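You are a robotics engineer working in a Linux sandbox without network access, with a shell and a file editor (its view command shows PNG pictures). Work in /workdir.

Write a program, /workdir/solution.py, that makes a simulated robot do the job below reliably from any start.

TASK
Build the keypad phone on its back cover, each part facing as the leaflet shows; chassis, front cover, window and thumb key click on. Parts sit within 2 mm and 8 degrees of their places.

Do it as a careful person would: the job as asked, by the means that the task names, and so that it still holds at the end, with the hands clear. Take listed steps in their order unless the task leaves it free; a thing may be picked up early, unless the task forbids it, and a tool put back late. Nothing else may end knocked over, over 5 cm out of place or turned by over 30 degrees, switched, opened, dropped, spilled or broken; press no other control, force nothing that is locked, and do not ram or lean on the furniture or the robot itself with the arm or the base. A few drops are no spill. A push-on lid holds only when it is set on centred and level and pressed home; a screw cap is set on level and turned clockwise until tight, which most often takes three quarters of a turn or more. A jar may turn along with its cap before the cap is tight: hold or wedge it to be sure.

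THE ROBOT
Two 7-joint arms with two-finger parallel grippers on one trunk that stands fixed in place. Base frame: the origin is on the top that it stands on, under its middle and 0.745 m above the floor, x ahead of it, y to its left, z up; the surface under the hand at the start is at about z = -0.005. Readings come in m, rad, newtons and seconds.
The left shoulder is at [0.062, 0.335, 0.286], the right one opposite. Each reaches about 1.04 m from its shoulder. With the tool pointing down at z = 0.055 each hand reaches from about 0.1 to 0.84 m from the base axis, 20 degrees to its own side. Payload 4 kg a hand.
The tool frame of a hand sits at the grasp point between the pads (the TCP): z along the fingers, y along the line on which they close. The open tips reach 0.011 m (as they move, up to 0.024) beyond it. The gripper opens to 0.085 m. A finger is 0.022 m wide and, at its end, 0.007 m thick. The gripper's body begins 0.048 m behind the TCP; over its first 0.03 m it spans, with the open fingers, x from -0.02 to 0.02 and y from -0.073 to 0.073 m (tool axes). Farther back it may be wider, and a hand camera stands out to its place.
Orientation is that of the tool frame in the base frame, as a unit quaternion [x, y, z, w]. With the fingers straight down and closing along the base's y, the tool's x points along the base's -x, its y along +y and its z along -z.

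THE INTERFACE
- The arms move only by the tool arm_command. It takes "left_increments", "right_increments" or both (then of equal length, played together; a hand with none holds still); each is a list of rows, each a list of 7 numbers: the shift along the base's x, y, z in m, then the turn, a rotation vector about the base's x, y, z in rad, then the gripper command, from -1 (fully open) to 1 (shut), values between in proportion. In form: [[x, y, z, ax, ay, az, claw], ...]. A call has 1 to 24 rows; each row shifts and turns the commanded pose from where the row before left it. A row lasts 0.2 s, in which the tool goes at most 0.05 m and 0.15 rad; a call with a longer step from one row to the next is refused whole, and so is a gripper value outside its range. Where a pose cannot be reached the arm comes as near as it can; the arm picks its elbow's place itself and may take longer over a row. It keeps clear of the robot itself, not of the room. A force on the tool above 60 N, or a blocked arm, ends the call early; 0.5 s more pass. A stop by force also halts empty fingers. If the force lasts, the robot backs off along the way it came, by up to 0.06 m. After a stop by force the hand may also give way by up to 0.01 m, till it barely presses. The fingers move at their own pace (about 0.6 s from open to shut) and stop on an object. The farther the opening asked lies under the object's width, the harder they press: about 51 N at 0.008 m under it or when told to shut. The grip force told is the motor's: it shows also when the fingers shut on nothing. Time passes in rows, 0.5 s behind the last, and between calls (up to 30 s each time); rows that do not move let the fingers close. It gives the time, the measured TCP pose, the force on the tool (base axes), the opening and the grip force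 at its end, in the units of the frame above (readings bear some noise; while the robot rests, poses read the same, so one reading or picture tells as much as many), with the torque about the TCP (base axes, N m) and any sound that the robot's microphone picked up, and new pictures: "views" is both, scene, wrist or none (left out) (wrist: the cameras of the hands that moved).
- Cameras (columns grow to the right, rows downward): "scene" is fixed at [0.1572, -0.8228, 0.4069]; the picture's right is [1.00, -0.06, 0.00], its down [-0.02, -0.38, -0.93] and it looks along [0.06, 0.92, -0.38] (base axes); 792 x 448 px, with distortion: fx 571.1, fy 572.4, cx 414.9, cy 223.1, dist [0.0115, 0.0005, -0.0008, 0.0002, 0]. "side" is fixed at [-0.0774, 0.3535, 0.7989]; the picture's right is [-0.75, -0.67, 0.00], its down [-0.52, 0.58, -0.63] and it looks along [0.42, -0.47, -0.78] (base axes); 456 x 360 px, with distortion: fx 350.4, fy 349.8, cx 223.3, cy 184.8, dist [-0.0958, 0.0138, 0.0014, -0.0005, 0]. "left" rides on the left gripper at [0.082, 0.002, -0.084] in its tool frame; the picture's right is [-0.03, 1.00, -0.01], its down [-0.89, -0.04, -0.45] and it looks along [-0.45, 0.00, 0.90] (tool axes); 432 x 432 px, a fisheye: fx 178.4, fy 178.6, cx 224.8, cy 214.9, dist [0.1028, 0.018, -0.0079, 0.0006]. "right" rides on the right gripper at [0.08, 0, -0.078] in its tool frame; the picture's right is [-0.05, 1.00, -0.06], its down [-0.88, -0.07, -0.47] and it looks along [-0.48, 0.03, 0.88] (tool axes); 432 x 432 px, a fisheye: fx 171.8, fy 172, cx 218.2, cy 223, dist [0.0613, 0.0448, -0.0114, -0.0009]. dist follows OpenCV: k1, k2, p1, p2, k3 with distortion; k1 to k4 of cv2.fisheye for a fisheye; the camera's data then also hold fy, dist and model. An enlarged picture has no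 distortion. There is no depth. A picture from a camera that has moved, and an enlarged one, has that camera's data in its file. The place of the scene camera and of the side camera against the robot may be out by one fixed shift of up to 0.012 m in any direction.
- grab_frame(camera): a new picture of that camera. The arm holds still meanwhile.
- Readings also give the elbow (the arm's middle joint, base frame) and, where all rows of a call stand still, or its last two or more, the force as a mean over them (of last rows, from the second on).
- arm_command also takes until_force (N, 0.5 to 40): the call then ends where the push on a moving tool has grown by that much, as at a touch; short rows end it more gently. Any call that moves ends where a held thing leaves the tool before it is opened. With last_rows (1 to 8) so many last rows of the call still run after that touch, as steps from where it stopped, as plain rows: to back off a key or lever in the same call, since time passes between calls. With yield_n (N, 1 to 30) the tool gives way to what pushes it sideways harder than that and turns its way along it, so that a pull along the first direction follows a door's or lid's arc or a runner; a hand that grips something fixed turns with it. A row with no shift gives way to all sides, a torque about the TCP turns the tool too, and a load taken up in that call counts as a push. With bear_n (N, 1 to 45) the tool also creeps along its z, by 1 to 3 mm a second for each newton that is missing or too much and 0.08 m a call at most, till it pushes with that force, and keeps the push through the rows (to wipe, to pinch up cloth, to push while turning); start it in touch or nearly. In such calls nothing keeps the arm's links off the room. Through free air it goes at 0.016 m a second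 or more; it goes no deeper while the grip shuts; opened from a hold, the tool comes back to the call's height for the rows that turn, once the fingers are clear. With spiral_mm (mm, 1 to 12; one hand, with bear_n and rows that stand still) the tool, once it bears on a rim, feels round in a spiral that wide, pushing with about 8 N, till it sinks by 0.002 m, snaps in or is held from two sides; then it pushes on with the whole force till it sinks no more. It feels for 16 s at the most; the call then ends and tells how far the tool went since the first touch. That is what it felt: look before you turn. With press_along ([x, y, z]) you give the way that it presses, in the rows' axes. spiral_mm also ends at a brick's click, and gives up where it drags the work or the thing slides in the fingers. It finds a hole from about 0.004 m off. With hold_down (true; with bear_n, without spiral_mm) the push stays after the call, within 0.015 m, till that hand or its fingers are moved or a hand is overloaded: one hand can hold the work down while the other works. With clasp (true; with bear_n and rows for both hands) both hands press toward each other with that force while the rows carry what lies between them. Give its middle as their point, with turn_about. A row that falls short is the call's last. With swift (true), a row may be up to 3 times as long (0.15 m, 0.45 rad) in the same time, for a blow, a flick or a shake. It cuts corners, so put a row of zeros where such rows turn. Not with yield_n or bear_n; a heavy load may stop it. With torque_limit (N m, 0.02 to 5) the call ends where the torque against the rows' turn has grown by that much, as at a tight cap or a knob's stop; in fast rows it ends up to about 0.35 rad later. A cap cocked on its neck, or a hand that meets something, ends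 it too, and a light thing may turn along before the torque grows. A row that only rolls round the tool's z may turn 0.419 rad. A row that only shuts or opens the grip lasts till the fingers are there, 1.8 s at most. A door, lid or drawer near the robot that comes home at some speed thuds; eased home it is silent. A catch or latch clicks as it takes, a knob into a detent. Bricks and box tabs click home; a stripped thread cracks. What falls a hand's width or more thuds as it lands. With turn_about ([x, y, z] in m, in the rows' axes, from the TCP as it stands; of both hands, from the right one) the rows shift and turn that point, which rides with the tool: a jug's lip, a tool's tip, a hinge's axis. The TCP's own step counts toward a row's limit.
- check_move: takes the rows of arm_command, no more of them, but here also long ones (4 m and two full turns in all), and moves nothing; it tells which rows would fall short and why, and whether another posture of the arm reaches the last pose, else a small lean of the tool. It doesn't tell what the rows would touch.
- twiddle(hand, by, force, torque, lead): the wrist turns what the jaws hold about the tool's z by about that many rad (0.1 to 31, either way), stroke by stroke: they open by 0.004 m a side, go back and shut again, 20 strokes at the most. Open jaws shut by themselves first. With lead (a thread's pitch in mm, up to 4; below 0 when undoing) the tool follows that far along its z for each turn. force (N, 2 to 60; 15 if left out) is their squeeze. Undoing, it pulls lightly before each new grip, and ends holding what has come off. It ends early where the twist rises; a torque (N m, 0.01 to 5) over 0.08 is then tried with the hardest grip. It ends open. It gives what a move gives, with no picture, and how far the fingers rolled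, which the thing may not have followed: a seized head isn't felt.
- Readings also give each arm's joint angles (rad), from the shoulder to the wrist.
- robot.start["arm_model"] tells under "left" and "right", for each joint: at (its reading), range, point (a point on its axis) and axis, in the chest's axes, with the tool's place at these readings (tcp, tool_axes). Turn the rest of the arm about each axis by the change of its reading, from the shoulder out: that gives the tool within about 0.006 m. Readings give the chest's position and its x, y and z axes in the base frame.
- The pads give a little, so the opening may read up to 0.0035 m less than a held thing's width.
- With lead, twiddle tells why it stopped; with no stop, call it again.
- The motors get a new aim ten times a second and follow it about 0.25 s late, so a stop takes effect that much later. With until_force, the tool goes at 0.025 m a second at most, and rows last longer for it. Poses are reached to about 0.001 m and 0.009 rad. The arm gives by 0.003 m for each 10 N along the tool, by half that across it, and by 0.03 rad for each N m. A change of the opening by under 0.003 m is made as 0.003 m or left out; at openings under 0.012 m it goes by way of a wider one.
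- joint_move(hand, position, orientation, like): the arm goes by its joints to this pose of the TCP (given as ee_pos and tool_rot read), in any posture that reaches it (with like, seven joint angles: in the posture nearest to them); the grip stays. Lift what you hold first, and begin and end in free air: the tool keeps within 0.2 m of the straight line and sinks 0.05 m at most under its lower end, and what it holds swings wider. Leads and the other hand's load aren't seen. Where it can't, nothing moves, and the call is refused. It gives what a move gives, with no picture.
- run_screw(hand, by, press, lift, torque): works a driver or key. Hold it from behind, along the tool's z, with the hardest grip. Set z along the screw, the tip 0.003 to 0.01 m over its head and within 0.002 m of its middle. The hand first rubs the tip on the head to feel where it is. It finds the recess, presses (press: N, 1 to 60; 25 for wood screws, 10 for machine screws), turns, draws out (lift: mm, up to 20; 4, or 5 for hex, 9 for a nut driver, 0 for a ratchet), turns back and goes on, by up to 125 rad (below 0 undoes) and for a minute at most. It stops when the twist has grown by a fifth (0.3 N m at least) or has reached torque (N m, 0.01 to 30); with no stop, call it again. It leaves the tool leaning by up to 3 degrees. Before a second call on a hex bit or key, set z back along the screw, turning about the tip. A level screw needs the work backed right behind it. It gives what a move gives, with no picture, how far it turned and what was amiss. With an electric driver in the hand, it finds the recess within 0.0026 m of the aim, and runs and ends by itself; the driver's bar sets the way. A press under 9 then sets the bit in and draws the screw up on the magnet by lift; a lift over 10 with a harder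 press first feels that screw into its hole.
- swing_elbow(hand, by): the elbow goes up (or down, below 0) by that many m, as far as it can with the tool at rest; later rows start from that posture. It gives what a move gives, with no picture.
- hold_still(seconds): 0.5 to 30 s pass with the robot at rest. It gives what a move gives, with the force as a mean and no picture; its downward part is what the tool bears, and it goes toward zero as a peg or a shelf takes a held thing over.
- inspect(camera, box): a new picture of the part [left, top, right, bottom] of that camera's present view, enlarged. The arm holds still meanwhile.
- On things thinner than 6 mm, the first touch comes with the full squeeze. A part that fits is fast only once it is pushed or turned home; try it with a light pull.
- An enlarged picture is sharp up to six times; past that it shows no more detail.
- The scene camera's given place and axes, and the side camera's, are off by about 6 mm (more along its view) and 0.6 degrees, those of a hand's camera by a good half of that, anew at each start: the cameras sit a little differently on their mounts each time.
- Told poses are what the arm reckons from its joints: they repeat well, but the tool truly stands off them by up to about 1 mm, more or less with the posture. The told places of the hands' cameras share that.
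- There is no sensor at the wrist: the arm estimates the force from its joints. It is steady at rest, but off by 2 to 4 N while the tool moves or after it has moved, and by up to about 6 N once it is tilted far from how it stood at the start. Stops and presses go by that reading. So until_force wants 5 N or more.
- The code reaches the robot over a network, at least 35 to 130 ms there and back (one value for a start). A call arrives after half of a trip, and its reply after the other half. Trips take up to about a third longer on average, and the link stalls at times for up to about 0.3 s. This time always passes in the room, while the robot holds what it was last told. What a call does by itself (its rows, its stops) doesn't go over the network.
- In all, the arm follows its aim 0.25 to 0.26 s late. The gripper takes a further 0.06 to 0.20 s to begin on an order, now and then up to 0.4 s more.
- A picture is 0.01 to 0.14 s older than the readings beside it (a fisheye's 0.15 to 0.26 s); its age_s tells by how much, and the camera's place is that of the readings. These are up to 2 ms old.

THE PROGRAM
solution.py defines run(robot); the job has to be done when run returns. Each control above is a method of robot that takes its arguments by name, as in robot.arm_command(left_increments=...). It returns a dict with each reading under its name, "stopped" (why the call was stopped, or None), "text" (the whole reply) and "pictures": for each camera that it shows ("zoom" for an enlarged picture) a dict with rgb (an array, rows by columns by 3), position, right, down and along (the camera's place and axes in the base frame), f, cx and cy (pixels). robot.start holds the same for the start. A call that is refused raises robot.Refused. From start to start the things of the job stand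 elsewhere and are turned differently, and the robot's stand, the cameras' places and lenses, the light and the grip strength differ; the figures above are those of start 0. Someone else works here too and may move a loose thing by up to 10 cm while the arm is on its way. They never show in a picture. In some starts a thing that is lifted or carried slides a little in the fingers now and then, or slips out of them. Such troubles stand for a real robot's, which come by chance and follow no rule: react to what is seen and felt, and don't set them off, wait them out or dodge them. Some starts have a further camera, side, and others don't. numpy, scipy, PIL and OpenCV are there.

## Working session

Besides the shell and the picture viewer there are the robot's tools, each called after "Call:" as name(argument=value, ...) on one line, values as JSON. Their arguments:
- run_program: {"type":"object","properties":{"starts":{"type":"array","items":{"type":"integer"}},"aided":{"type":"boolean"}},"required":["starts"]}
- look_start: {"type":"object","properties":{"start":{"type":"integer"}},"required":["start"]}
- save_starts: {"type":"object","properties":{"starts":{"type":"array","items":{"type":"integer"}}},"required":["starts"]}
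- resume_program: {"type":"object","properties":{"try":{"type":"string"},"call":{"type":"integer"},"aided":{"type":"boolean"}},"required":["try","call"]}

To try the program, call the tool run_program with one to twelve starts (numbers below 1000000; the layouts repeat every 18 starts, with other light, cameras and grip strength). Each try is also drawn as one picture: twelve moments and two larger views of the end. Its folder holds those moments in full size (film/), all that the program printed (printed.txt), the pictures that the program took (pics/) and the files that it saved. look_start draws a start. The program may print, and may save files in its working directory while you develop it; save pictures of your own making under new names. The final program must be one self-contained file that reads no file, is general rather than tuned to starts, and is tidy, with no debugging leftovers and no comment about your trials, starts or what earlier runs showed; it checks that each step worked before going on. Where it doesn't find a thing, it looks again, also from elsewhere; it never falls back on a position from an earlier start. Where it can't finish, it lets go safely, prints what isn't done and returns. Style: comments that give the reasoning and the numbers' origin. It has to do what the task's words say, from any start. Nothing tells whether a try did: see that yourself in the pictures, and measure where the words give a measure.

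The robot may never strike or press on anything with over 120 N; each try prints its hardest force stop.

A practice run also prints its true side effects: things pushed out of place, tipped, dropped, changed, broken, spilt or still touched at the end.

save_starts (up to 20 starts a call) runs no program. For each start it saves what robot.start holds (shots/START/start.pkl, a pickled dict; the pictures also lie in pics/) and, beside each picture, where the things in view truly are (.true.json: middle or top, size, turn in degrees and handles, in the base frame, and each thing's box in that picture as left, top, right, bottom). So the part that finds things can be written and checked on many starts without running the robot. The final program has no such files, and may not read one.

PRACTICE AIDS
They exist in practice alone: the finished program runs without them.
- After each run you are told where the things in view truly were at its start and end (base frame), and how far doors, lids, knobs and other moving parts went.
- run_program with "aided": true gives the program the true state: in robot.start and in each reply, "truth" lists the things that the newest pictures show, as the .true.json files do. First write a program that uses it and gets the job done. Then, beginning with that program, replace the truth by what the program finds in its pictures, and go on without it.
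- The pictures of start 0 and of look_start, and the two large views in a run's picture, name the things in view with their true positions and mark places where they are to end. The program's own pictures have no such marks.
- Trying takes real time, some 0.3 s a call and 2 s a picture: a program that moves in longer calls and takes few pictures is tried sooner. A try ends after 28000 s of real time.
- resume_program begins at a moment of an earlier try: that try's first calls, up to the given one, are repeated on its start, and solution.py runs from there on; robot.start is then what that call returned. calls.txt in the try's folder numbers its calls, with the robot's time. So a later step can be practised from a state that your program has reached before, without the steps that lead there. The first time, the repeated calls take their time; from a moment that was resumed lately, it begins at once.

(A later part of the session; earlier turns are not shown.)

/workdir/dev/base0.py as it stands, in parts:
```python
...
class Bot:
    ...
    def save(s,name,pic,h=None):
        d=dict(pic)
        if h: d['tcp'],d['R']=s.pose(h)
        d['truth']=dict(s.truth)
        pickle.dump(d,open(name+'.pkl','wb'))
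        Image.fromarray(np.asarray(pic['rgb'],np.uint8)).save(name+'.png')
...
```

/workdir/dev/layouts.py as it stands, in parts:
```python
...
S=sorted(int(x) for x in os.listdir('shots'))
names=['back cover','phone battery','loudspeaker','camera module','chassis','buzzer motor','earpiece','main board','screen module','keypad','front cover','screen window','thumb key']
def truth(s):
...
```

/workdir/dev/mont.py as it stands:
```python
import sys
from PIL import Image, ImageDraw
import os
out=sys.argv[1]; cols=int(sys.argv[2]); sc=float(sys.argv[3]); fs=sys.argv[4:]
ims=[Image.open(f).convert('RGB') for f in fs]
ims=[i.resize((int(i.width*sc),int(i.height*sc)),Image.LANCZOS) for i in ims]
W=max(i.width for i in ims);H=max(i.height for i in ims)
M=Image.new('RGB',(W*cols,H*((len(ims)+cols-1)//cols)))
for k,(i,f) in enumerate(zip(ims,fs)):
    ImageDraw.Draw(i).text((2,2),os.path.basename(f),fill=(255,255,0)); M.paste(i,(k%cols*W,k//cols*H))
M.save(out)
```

```bash
cd /workdir
cat > dev/ba.py <<'E'
import sys,glob,pickle,numpy as np,cv2
from scipy.spatial.transform import Rotation as Rot
from scipy.optimize import least_squares
def load(f):
    d=pickle.load(open(f,'rb')); d['Rc']=Rot.from_matrix(np.stack([d['right'],d['down'],d['along']],1)).as_matrix(); d['name']=f; return d
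def corr(d,x):
    return d['position']+d['Rc']@x[:3], d['Rc']@Rot.from_rotvec(x[3:6]).as_matrix()
def pr(d,P,x=np.zeros(6),fs=1,off=(0,0)):
    p,R=corr(d,x); Q=(P-p)@R
    return Q[...,:2]/Q[...,2:]*d['f']*fs+[d['cx']+off[0],d['cy']+off[1]]
def ortho(d,c,half,res,x):
    g=np.arange(-half,half,res); X,Y=np.meshgrid(c[0]+g,c[1]+g); P=np.stack([X,Y,X*0+c[2]],-1)
    uv=pr(d,P,x).astype(np.float32)
    return cv2.remap(d['rgb'],uv[...,0],uv[...,1],cv2.INTER_CUBIC),P
if __name__=='__main__':
    run=sys.argv[1]
    V=[load(f) for f in sorted(glob.glob(run+'/*_cal.pkl')+glob.glob(run+'/*_back_cover.pkl'))]
    c=np.array(V[0]['truth']['back cover']['centre']); c[2]=V[0]['truth']['back cover']['foot_top_z'][0]
    x=np.zeros(6)
    for it,sr in enumerate((22,8,5)):
        O=[ortho(d,c,0.08,0.00025,x) for d in V]; P=O[0][1]
        G=[];M=[]
        for o,_ in O:
            g=o[...,0].astype(np.float32); G.append(cv2.GaussianBlur(g,(0,0),1)-cv2.GaussianBlur(g,(0,0),4)); M.append(o[...,2].astype(int)-o[...,0]>35)
        if it==0:  # coarse: whole back cover
            obs=[];
            Y=[(o[...,0].astype(np.float32)-o[...,2]>20).astype(np.float32) for o,_ in O]
            for j in range(11):
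                pts=P[Y[j]>0]; n,lab,st,cen=cv2.connectedComponentsWithStats(Y[j].astype(np.uint8)); k=1+st[1:,4].argmax()
                obs.append(pr(V[j],P[lab==k].mean(0),x))
            f=lambda z:np.r_[np.concatenate([pr(V[j],z[6:],z[:6])-obs[j] for j in range(11)]),z[:3]/.003,z[3:6]/.006]
            z=least_squares(f,np.r_[x,c],x_scale=1e-3).x; x=z[:6]; print(np.round(z*1e3,2)); continue
        tr=[];X=[]
        for a in range(40,600,40):
          for b in range(40,600,40):
            ok=[j for j in range(len(V)) if M[j][a-28:a+29,b-28:b+29].all()]
            if len(ok)<3: continue
            r=ok[0]; t=G[r][a-20:a+21,b-20:b+21]
            for j in ok:
                s=cv2.matchTemplate(G[j][a-20-sr:a+21+sr,b-20-sr:b+21+sr],t,cv2.TM_CCOEFF_NORMED); v,u=np.unravel_index(s.argmax(),s.shape)
                if s.max()<.6 or min(u,v)==0 or max(u,v)==2*sr: continue
                du=.5*(s[v,u-1]-s[v,u+1])/(s[v,u-1]+s[v,u+1]-2*s[v,u]); dv=.5*(s[v-1,u]-s[v+1,u])/(s[v-1,u]+s[v+1,u]-2*s[v,u])
                tr.append((j,len(X),*pr(V[j],P[a,b]+np.array([u+du-sr,v+dv-sr,0])*.00025,x)))
            X.append(P[a,b,:2])
        tr=np.array(tr); J=tr[:,0].astype(int); I=tr[:,1].astype(int)
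        def hit(z):
            H=np.zeros((len(tr),2))
            for j,d in enumerate(V):
                p,R=corr(d,z); m=J==j; ray=np.c_[(tr[m,2:]-[d['cx'],d['cy']]-z[8:10]*1e3)/d['f']/(1+z[7]),np.ones(m.sum())]@R.T
                H[m]=(p+ray*((z[6]-p[2])/ray[:,2:]))[:,:2]
            mu=np.stack([np.bincount(I,H[:,k])/np.maximum(1,np.bincount(I)) for k in(0,1)],1)
            return (H-mu[I])*1e3
        for free in (1,0):
            z=least_squares(lambda z:np.r_[hit(z).ravel(),z[7:]*(1e6 if not free else 0)],np.r_[x,c[2],0,0,0],x_scale=1e-3,loss='soft_l1',f_scale=.2).x
            e=hit(z); print(len(tr),np.round(z*1e3,2),'rms',e.std())
        x=z[:6]; c[2]=z[6]
    print([tuple(np.round(e[J==j].mean(0),2).tolist()) for j in range(len(V)) if (J==j).any()])
    np.save(run+'/he.npy',z)
E
python3 dev/ba.py runs/005_start0; python3 dev/mont.py /tmp/m.png 4 1 runs/005_start0/*_fing.png runs/005_start0/01[89]_cal.png
```

```text
[ -0.84  -3.1   -0.64   0.31  -2.91  -0.74 239.14 -66.72   3.68]
969 [ 1.00e-02 -1.98e+00 -9.60e+00 -9.20e-01 -6.58e+00  1.02e+01 -1.27e+00
  2.71e+00  5.50e-01 -4.90e-01] rms 0.25591752268245865
969 [-0.27 -1.73 -9.72 -1.33 -6.25  9.57 -1.24  0.    0.   -0.  ] rms 0.2667912085037816
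989 [-0.09 -1.9  -9.83 -1.17 -4.76  1.82 -1.32  0.4   0.36 -0.3 ] rms 0.19728119984029271
989 [-0.3  -1.78 -9.66 -1.19 -4.47  1.48 -1.32  0.    0.   -0.  ] rms 0.19938378475405708
[(0.03, -0.08), (0.16, -0.12), (-0.18, 0.06), (-0.05, -0.03), (-0.06, -0.14), (0.11, 0.09), (-0.05, 0.07), (-0.16, -0.41), (0.38, 0.48), (-0.15, 0.1), (0.02, 0.0), (0.01, 0.07), (0.41, 0.36), (-0.27, -0.0), (0.31, -0.01), (0.36, -0.18)]
```

View /tmp/m.png

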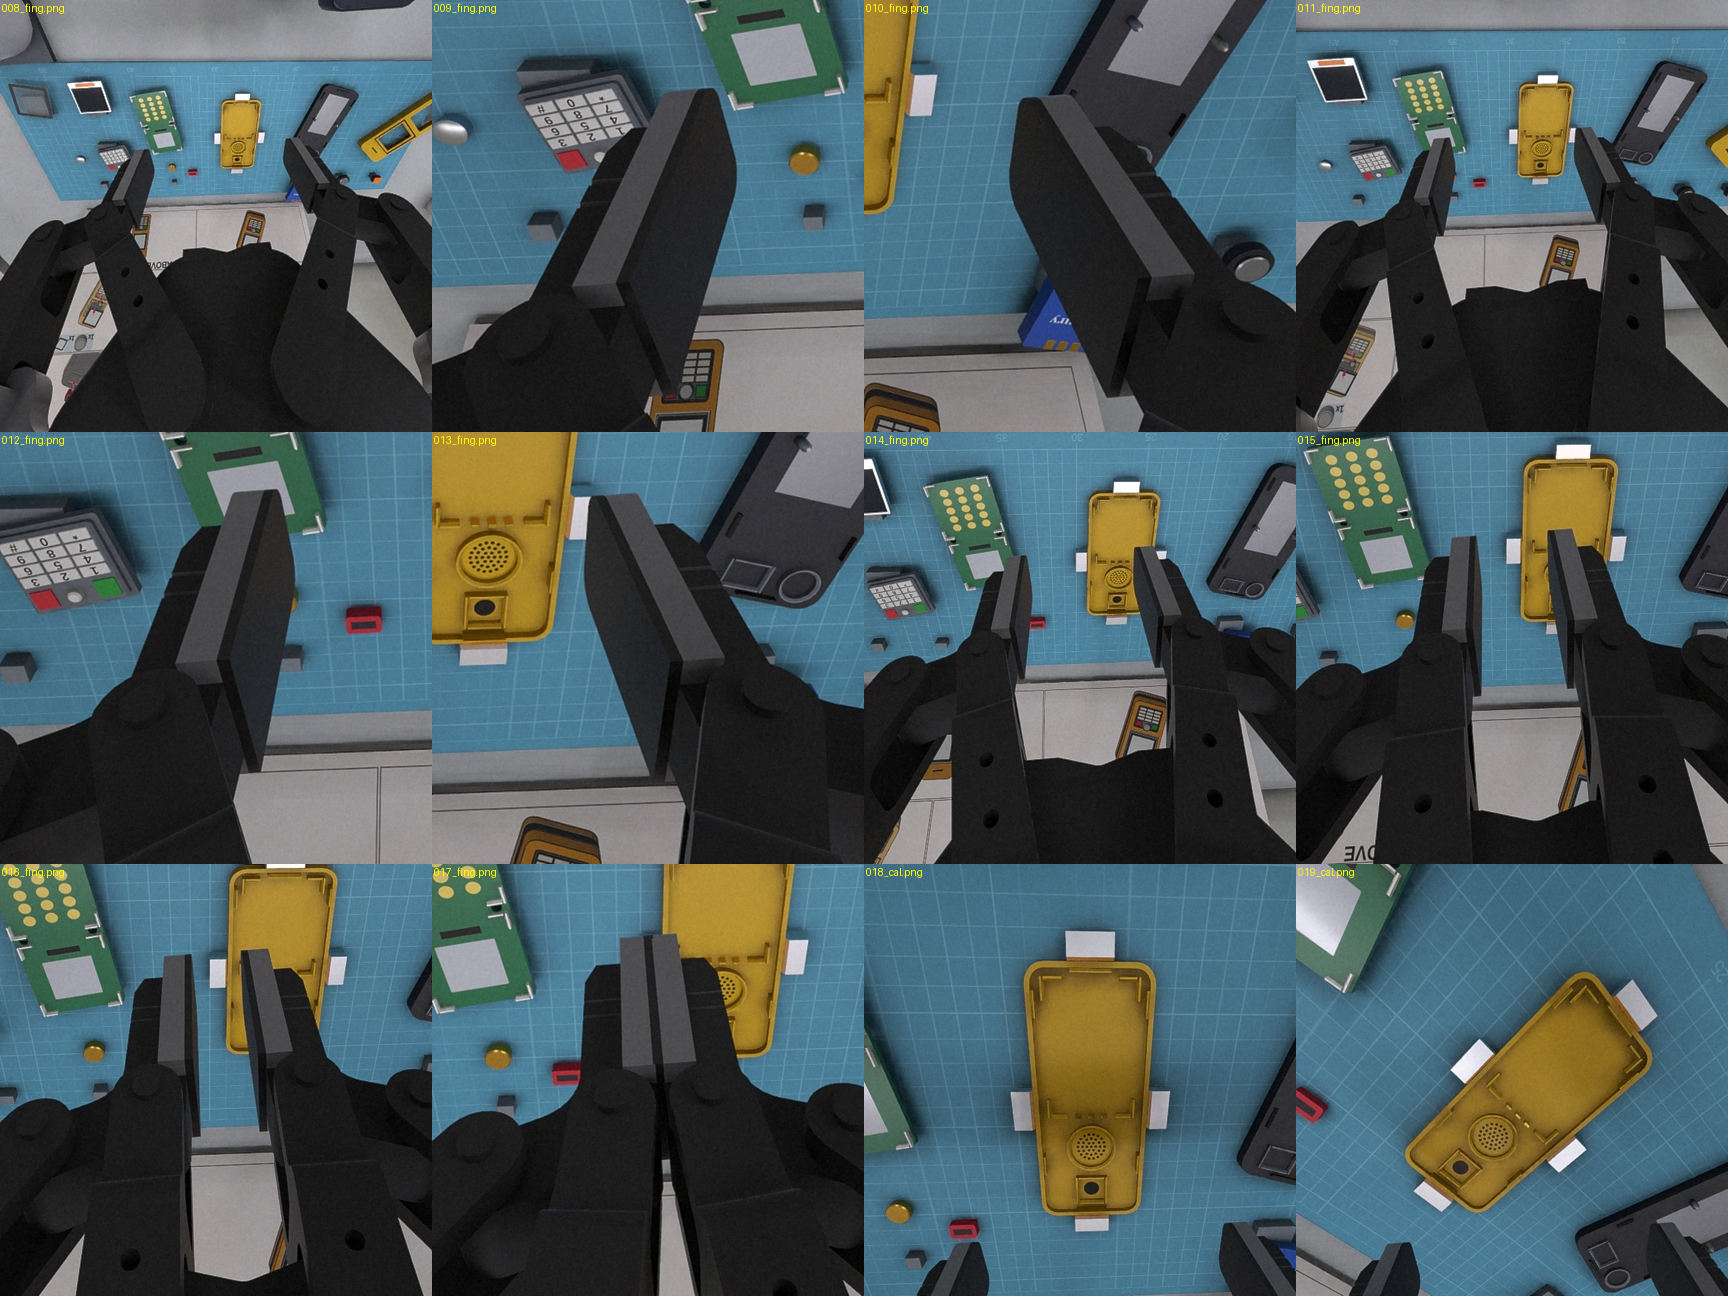

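```bash
cd /workdir
ls runs/005_start0/*.png | sed 's/.*\///' | awk -F_ '{n=$2 $3; if(n!=p) printf "%s ", $0; p=n}'; python3 dev/mont.py /tmp/m.png 4 1.1 runs/005_start0/0{29,30,31,34,35,36,37,40}_back*.png runs/005_start0/0{43,44,48,49}_*.png
```

```text
000_leaf.png 008_fing.png 018_cal.png 029_back_cover.png 041_chassis.png 053_front_cover.png 065_main_board.png 077_screen_window.png 081_thumb_key.png 085_keypad.png 089_screen_module.png 093_buzzer_motor.png 097_earpiece.png 101_phone_battery.png 105_loudspeaker.png 109_camera_module.png film.png 
```

View /tmp/m.png

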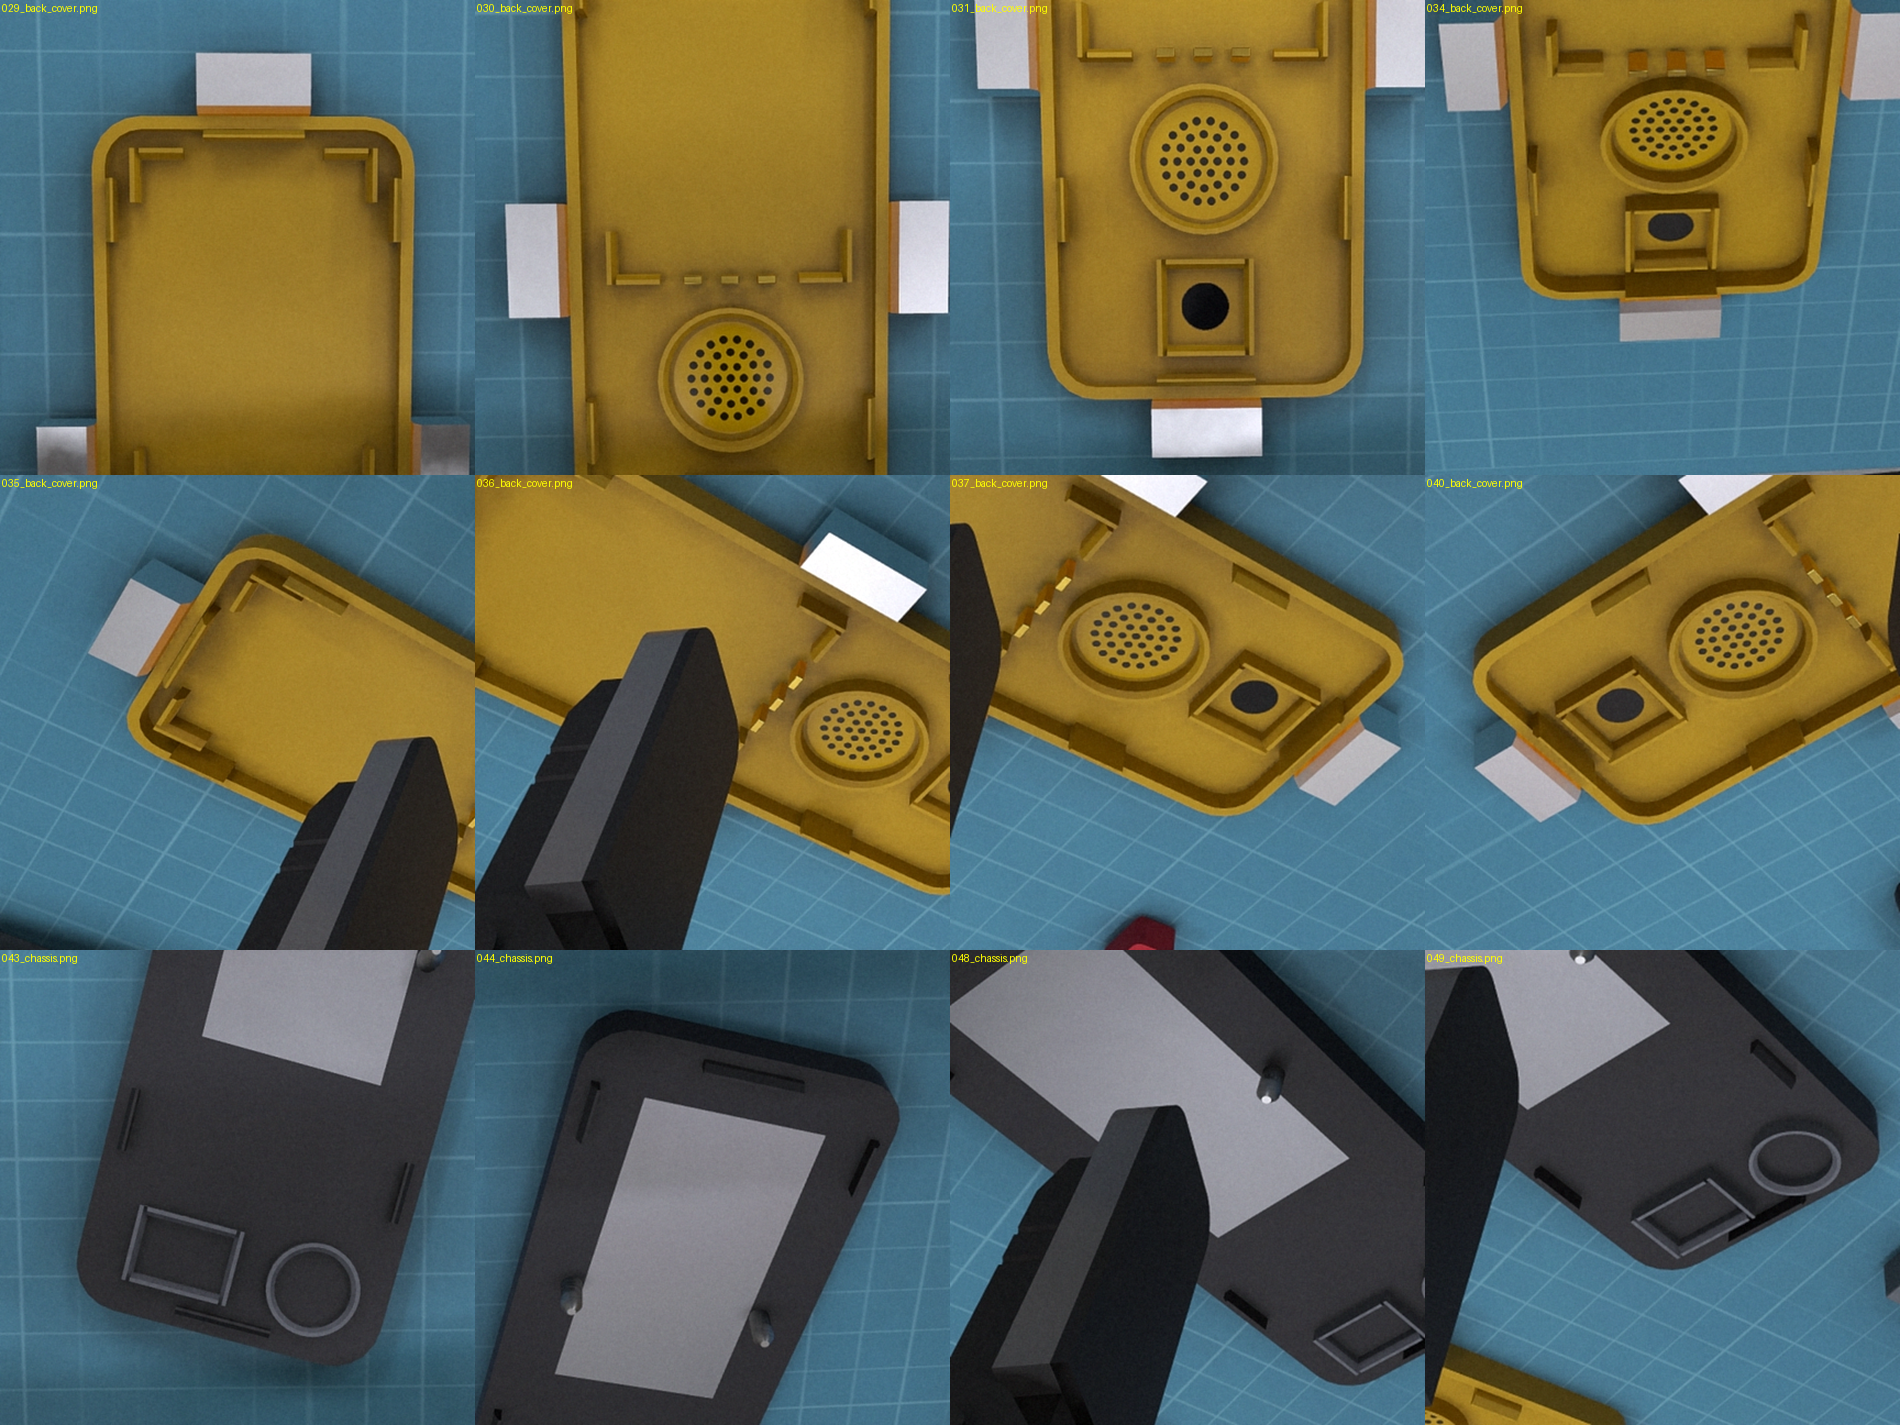

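```bash
cd /workdir && python3 dev/mont.py /tmp/m.png 5 0.88 runs/005_start0/{056,060,063,064,068,072,076,079,082,086,087,091,095,099,103,106,107,111,112,080}_*.png
```

```text
(no output)
```

View /tmp/m.png

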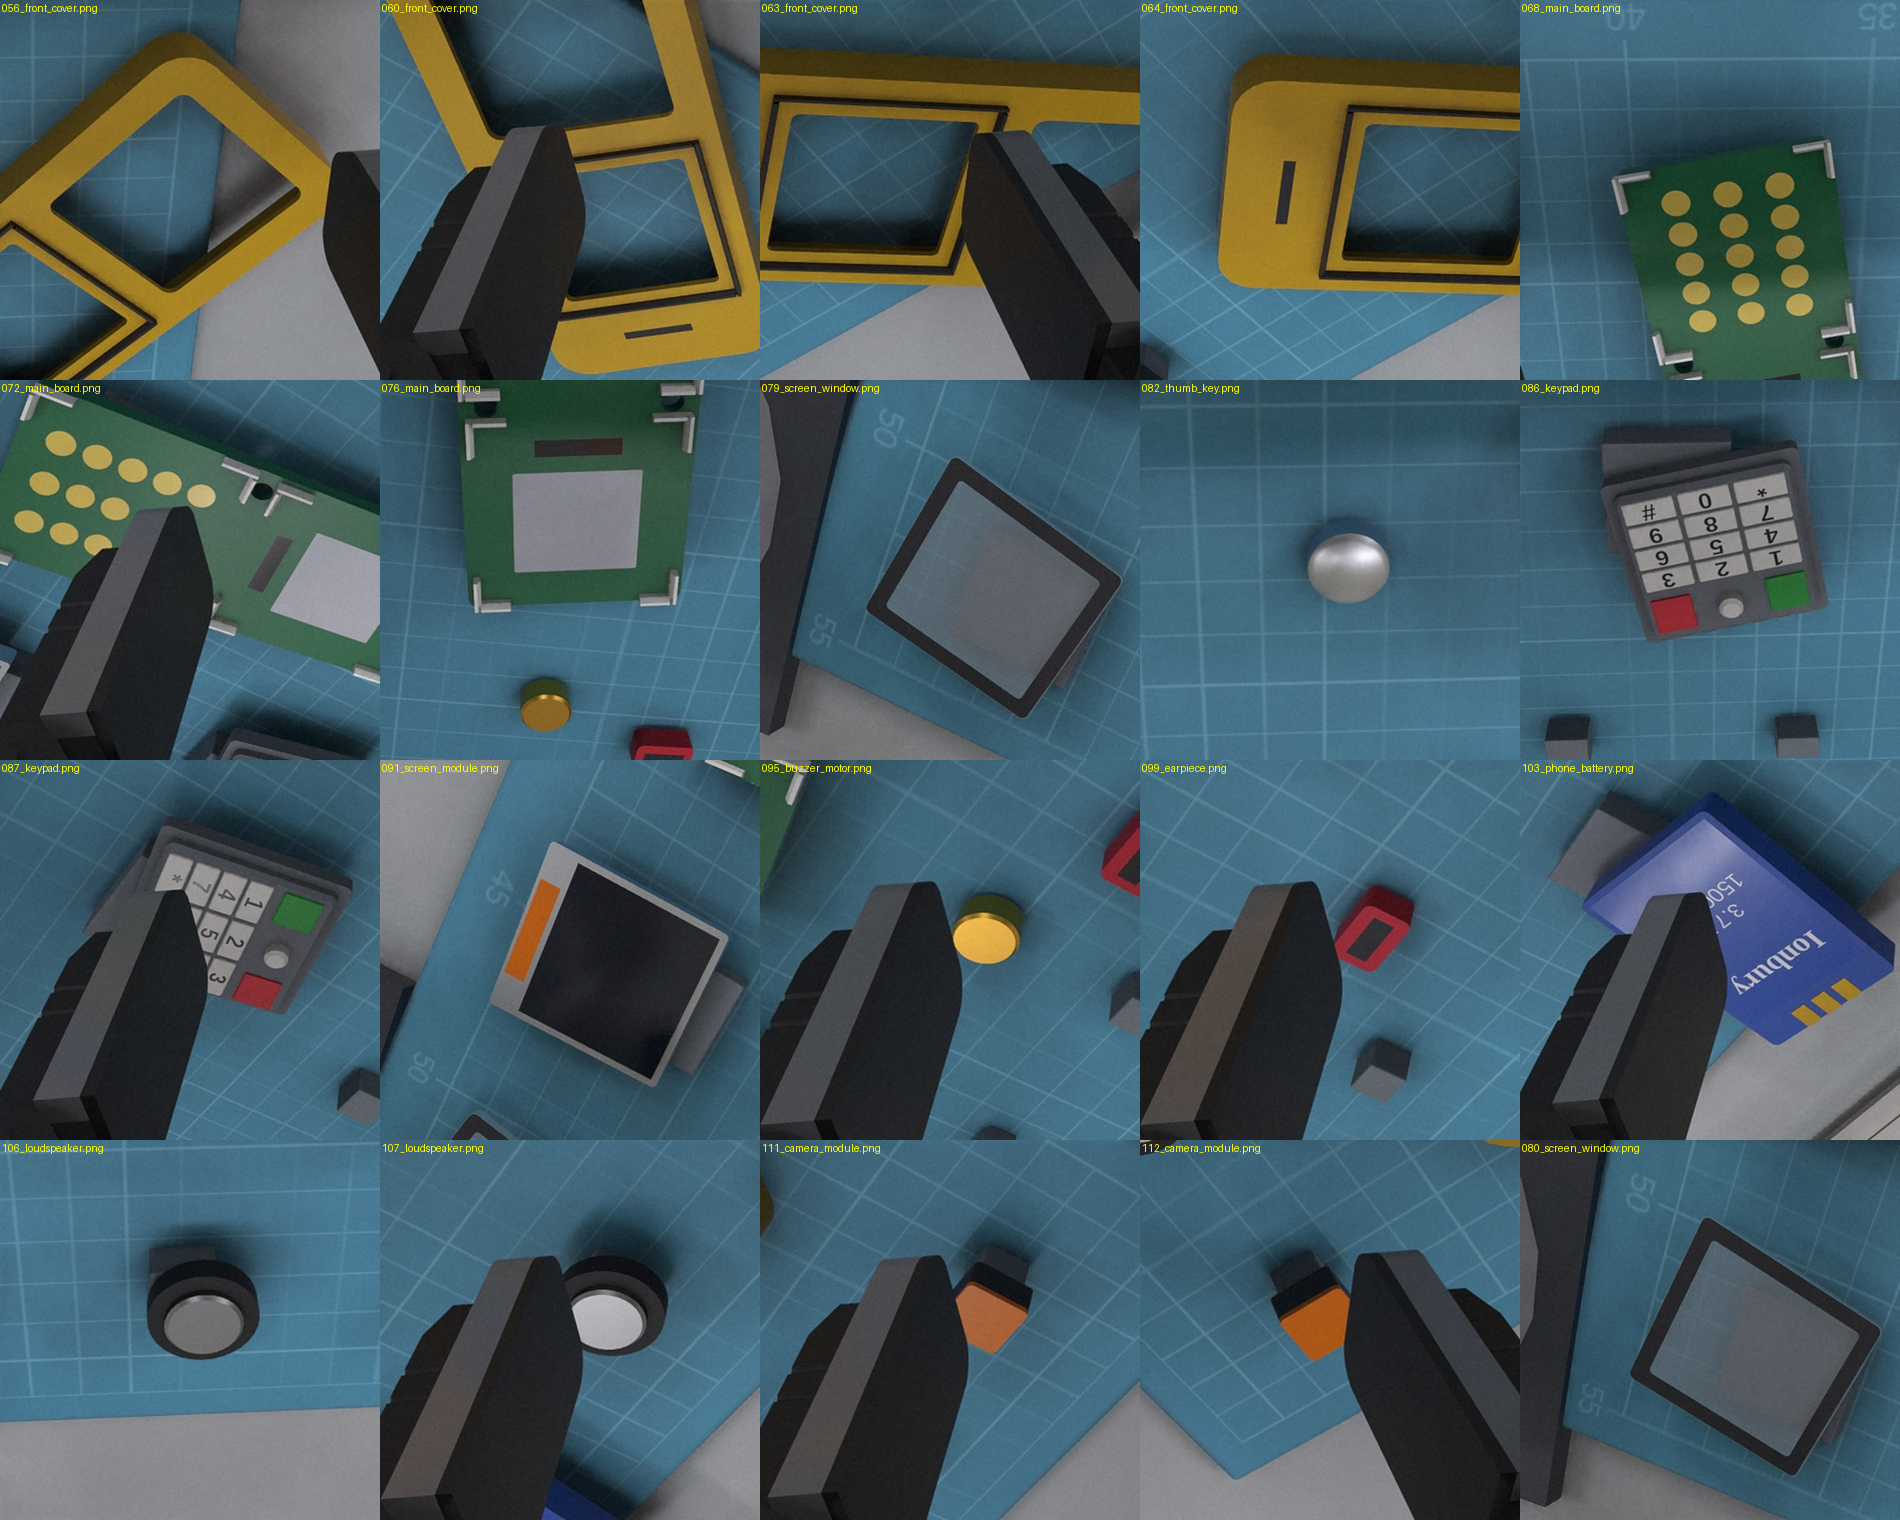

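```bash
cd /workdir
cat > dev/ortho.py <<'E'
import sys; sys.path.insert(0,'/workdir/dev')
from ba import *
run='runs/005_start0'; x=np.load(run+'/he.npy')
def tile(ids,name,z,k=9):
    V=[load(glob.glob(run+'/%03d_*.pkl'%i)[0]) for i in ids]; t=V[0]['truth'][name]
    c=np.array(t['centre']); c[2]=x[6]+z*1e-3; R=Rot.from_rotvec([0,0,np.radians(t['yaw'])]).as_matrix()
    w,h=[int(s*500)+5 for s in t['size'][:2]]
    X,Y=np.meshgrid(np.arange(-w*k,w*k)/k,-np.arange(-h*k,h*k)/k); P=np.stack([X,Y,0*X],-1)*1e-3@R.T+c
    out=np.zeros(X.shape+(3,),np.uint8); best=np.full(X.shape,1e9)
    for d in V:
        uv=pr(d,P,x).astype(np.float32); im=cv2.remap(d['rgb'],uv[...,0],uv[...,1],cv2.INTER_CUBIC); e=np.linalg.norm(uv-216,axis=-1); m=e<best; out[m]=im[m]; best[m]=e[m]
    out=(255*(out/255.)**.7).astype(np.uint8)
    for a in range(-(w//5)*5,w+1,5):
        for b in range(-(h//5)*5,h+1,5): cv2.circle(out,((a+w)*k,(h-b)*k),1,(255,0,255),-1)
        cv2.putText(out,str(a),((a+w)*k-8,12),0,.35,(255,255,255))
    for b in range(-(h//5)*5,h+1,5): cv2.putText(out,str(b),(0,(h-b)*k+4),0,.35,(255,255,255))
    return out
def put(ts,f):
    H=max(t.shape[0] for t in ts); print([(t.shape[1]//2,t.shape[0]//2) for t in ts])
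    return np.hstack([np.pad(t,((0,H-t.shape[0]),(0,0),(0,0))) for t in ts])
if __name__=='__main__':
    a=put([tile([29,30,31],'back cover',2,8),tile([41,42,43],'chassis',6,8),tile([53,54,55],'front cover',10,8),tile([65,66,67],'main board',10,8)],0)
    b=put([tile([77],'screen window',9.7,8),tile([85],'keypad',14,8),tile([89],'screen module',11.3,8),tile([101],'phone battery',14.7,8),np.vstack([tile([105],'loudspeaker',14,8)[:,32:-32],tile([109],'camera module',14,8)]),np.vstack([tile([81],'thumb key',4,8),tile([93],'buzzer motor',6,8),tile([97],'earpiece',6,8)[:,8:-8]])],0)
    W=max(a.shape[1],b.shape[1])
    cv2.imwrite('/tmp/m.png',np.vstack([np.pad(t,((0,0),(0,W-t.shape[1]),(0,0))) for t in(a,b)])[...,::-1])
E
python3 dev/ortho.py
```

```text
[(248, 520), (248, 520), (248, 520), (216, 416)]
[(200, 208), (200, 200), (192, 200), (184, 256), (88, 208), (88, 248)]
```

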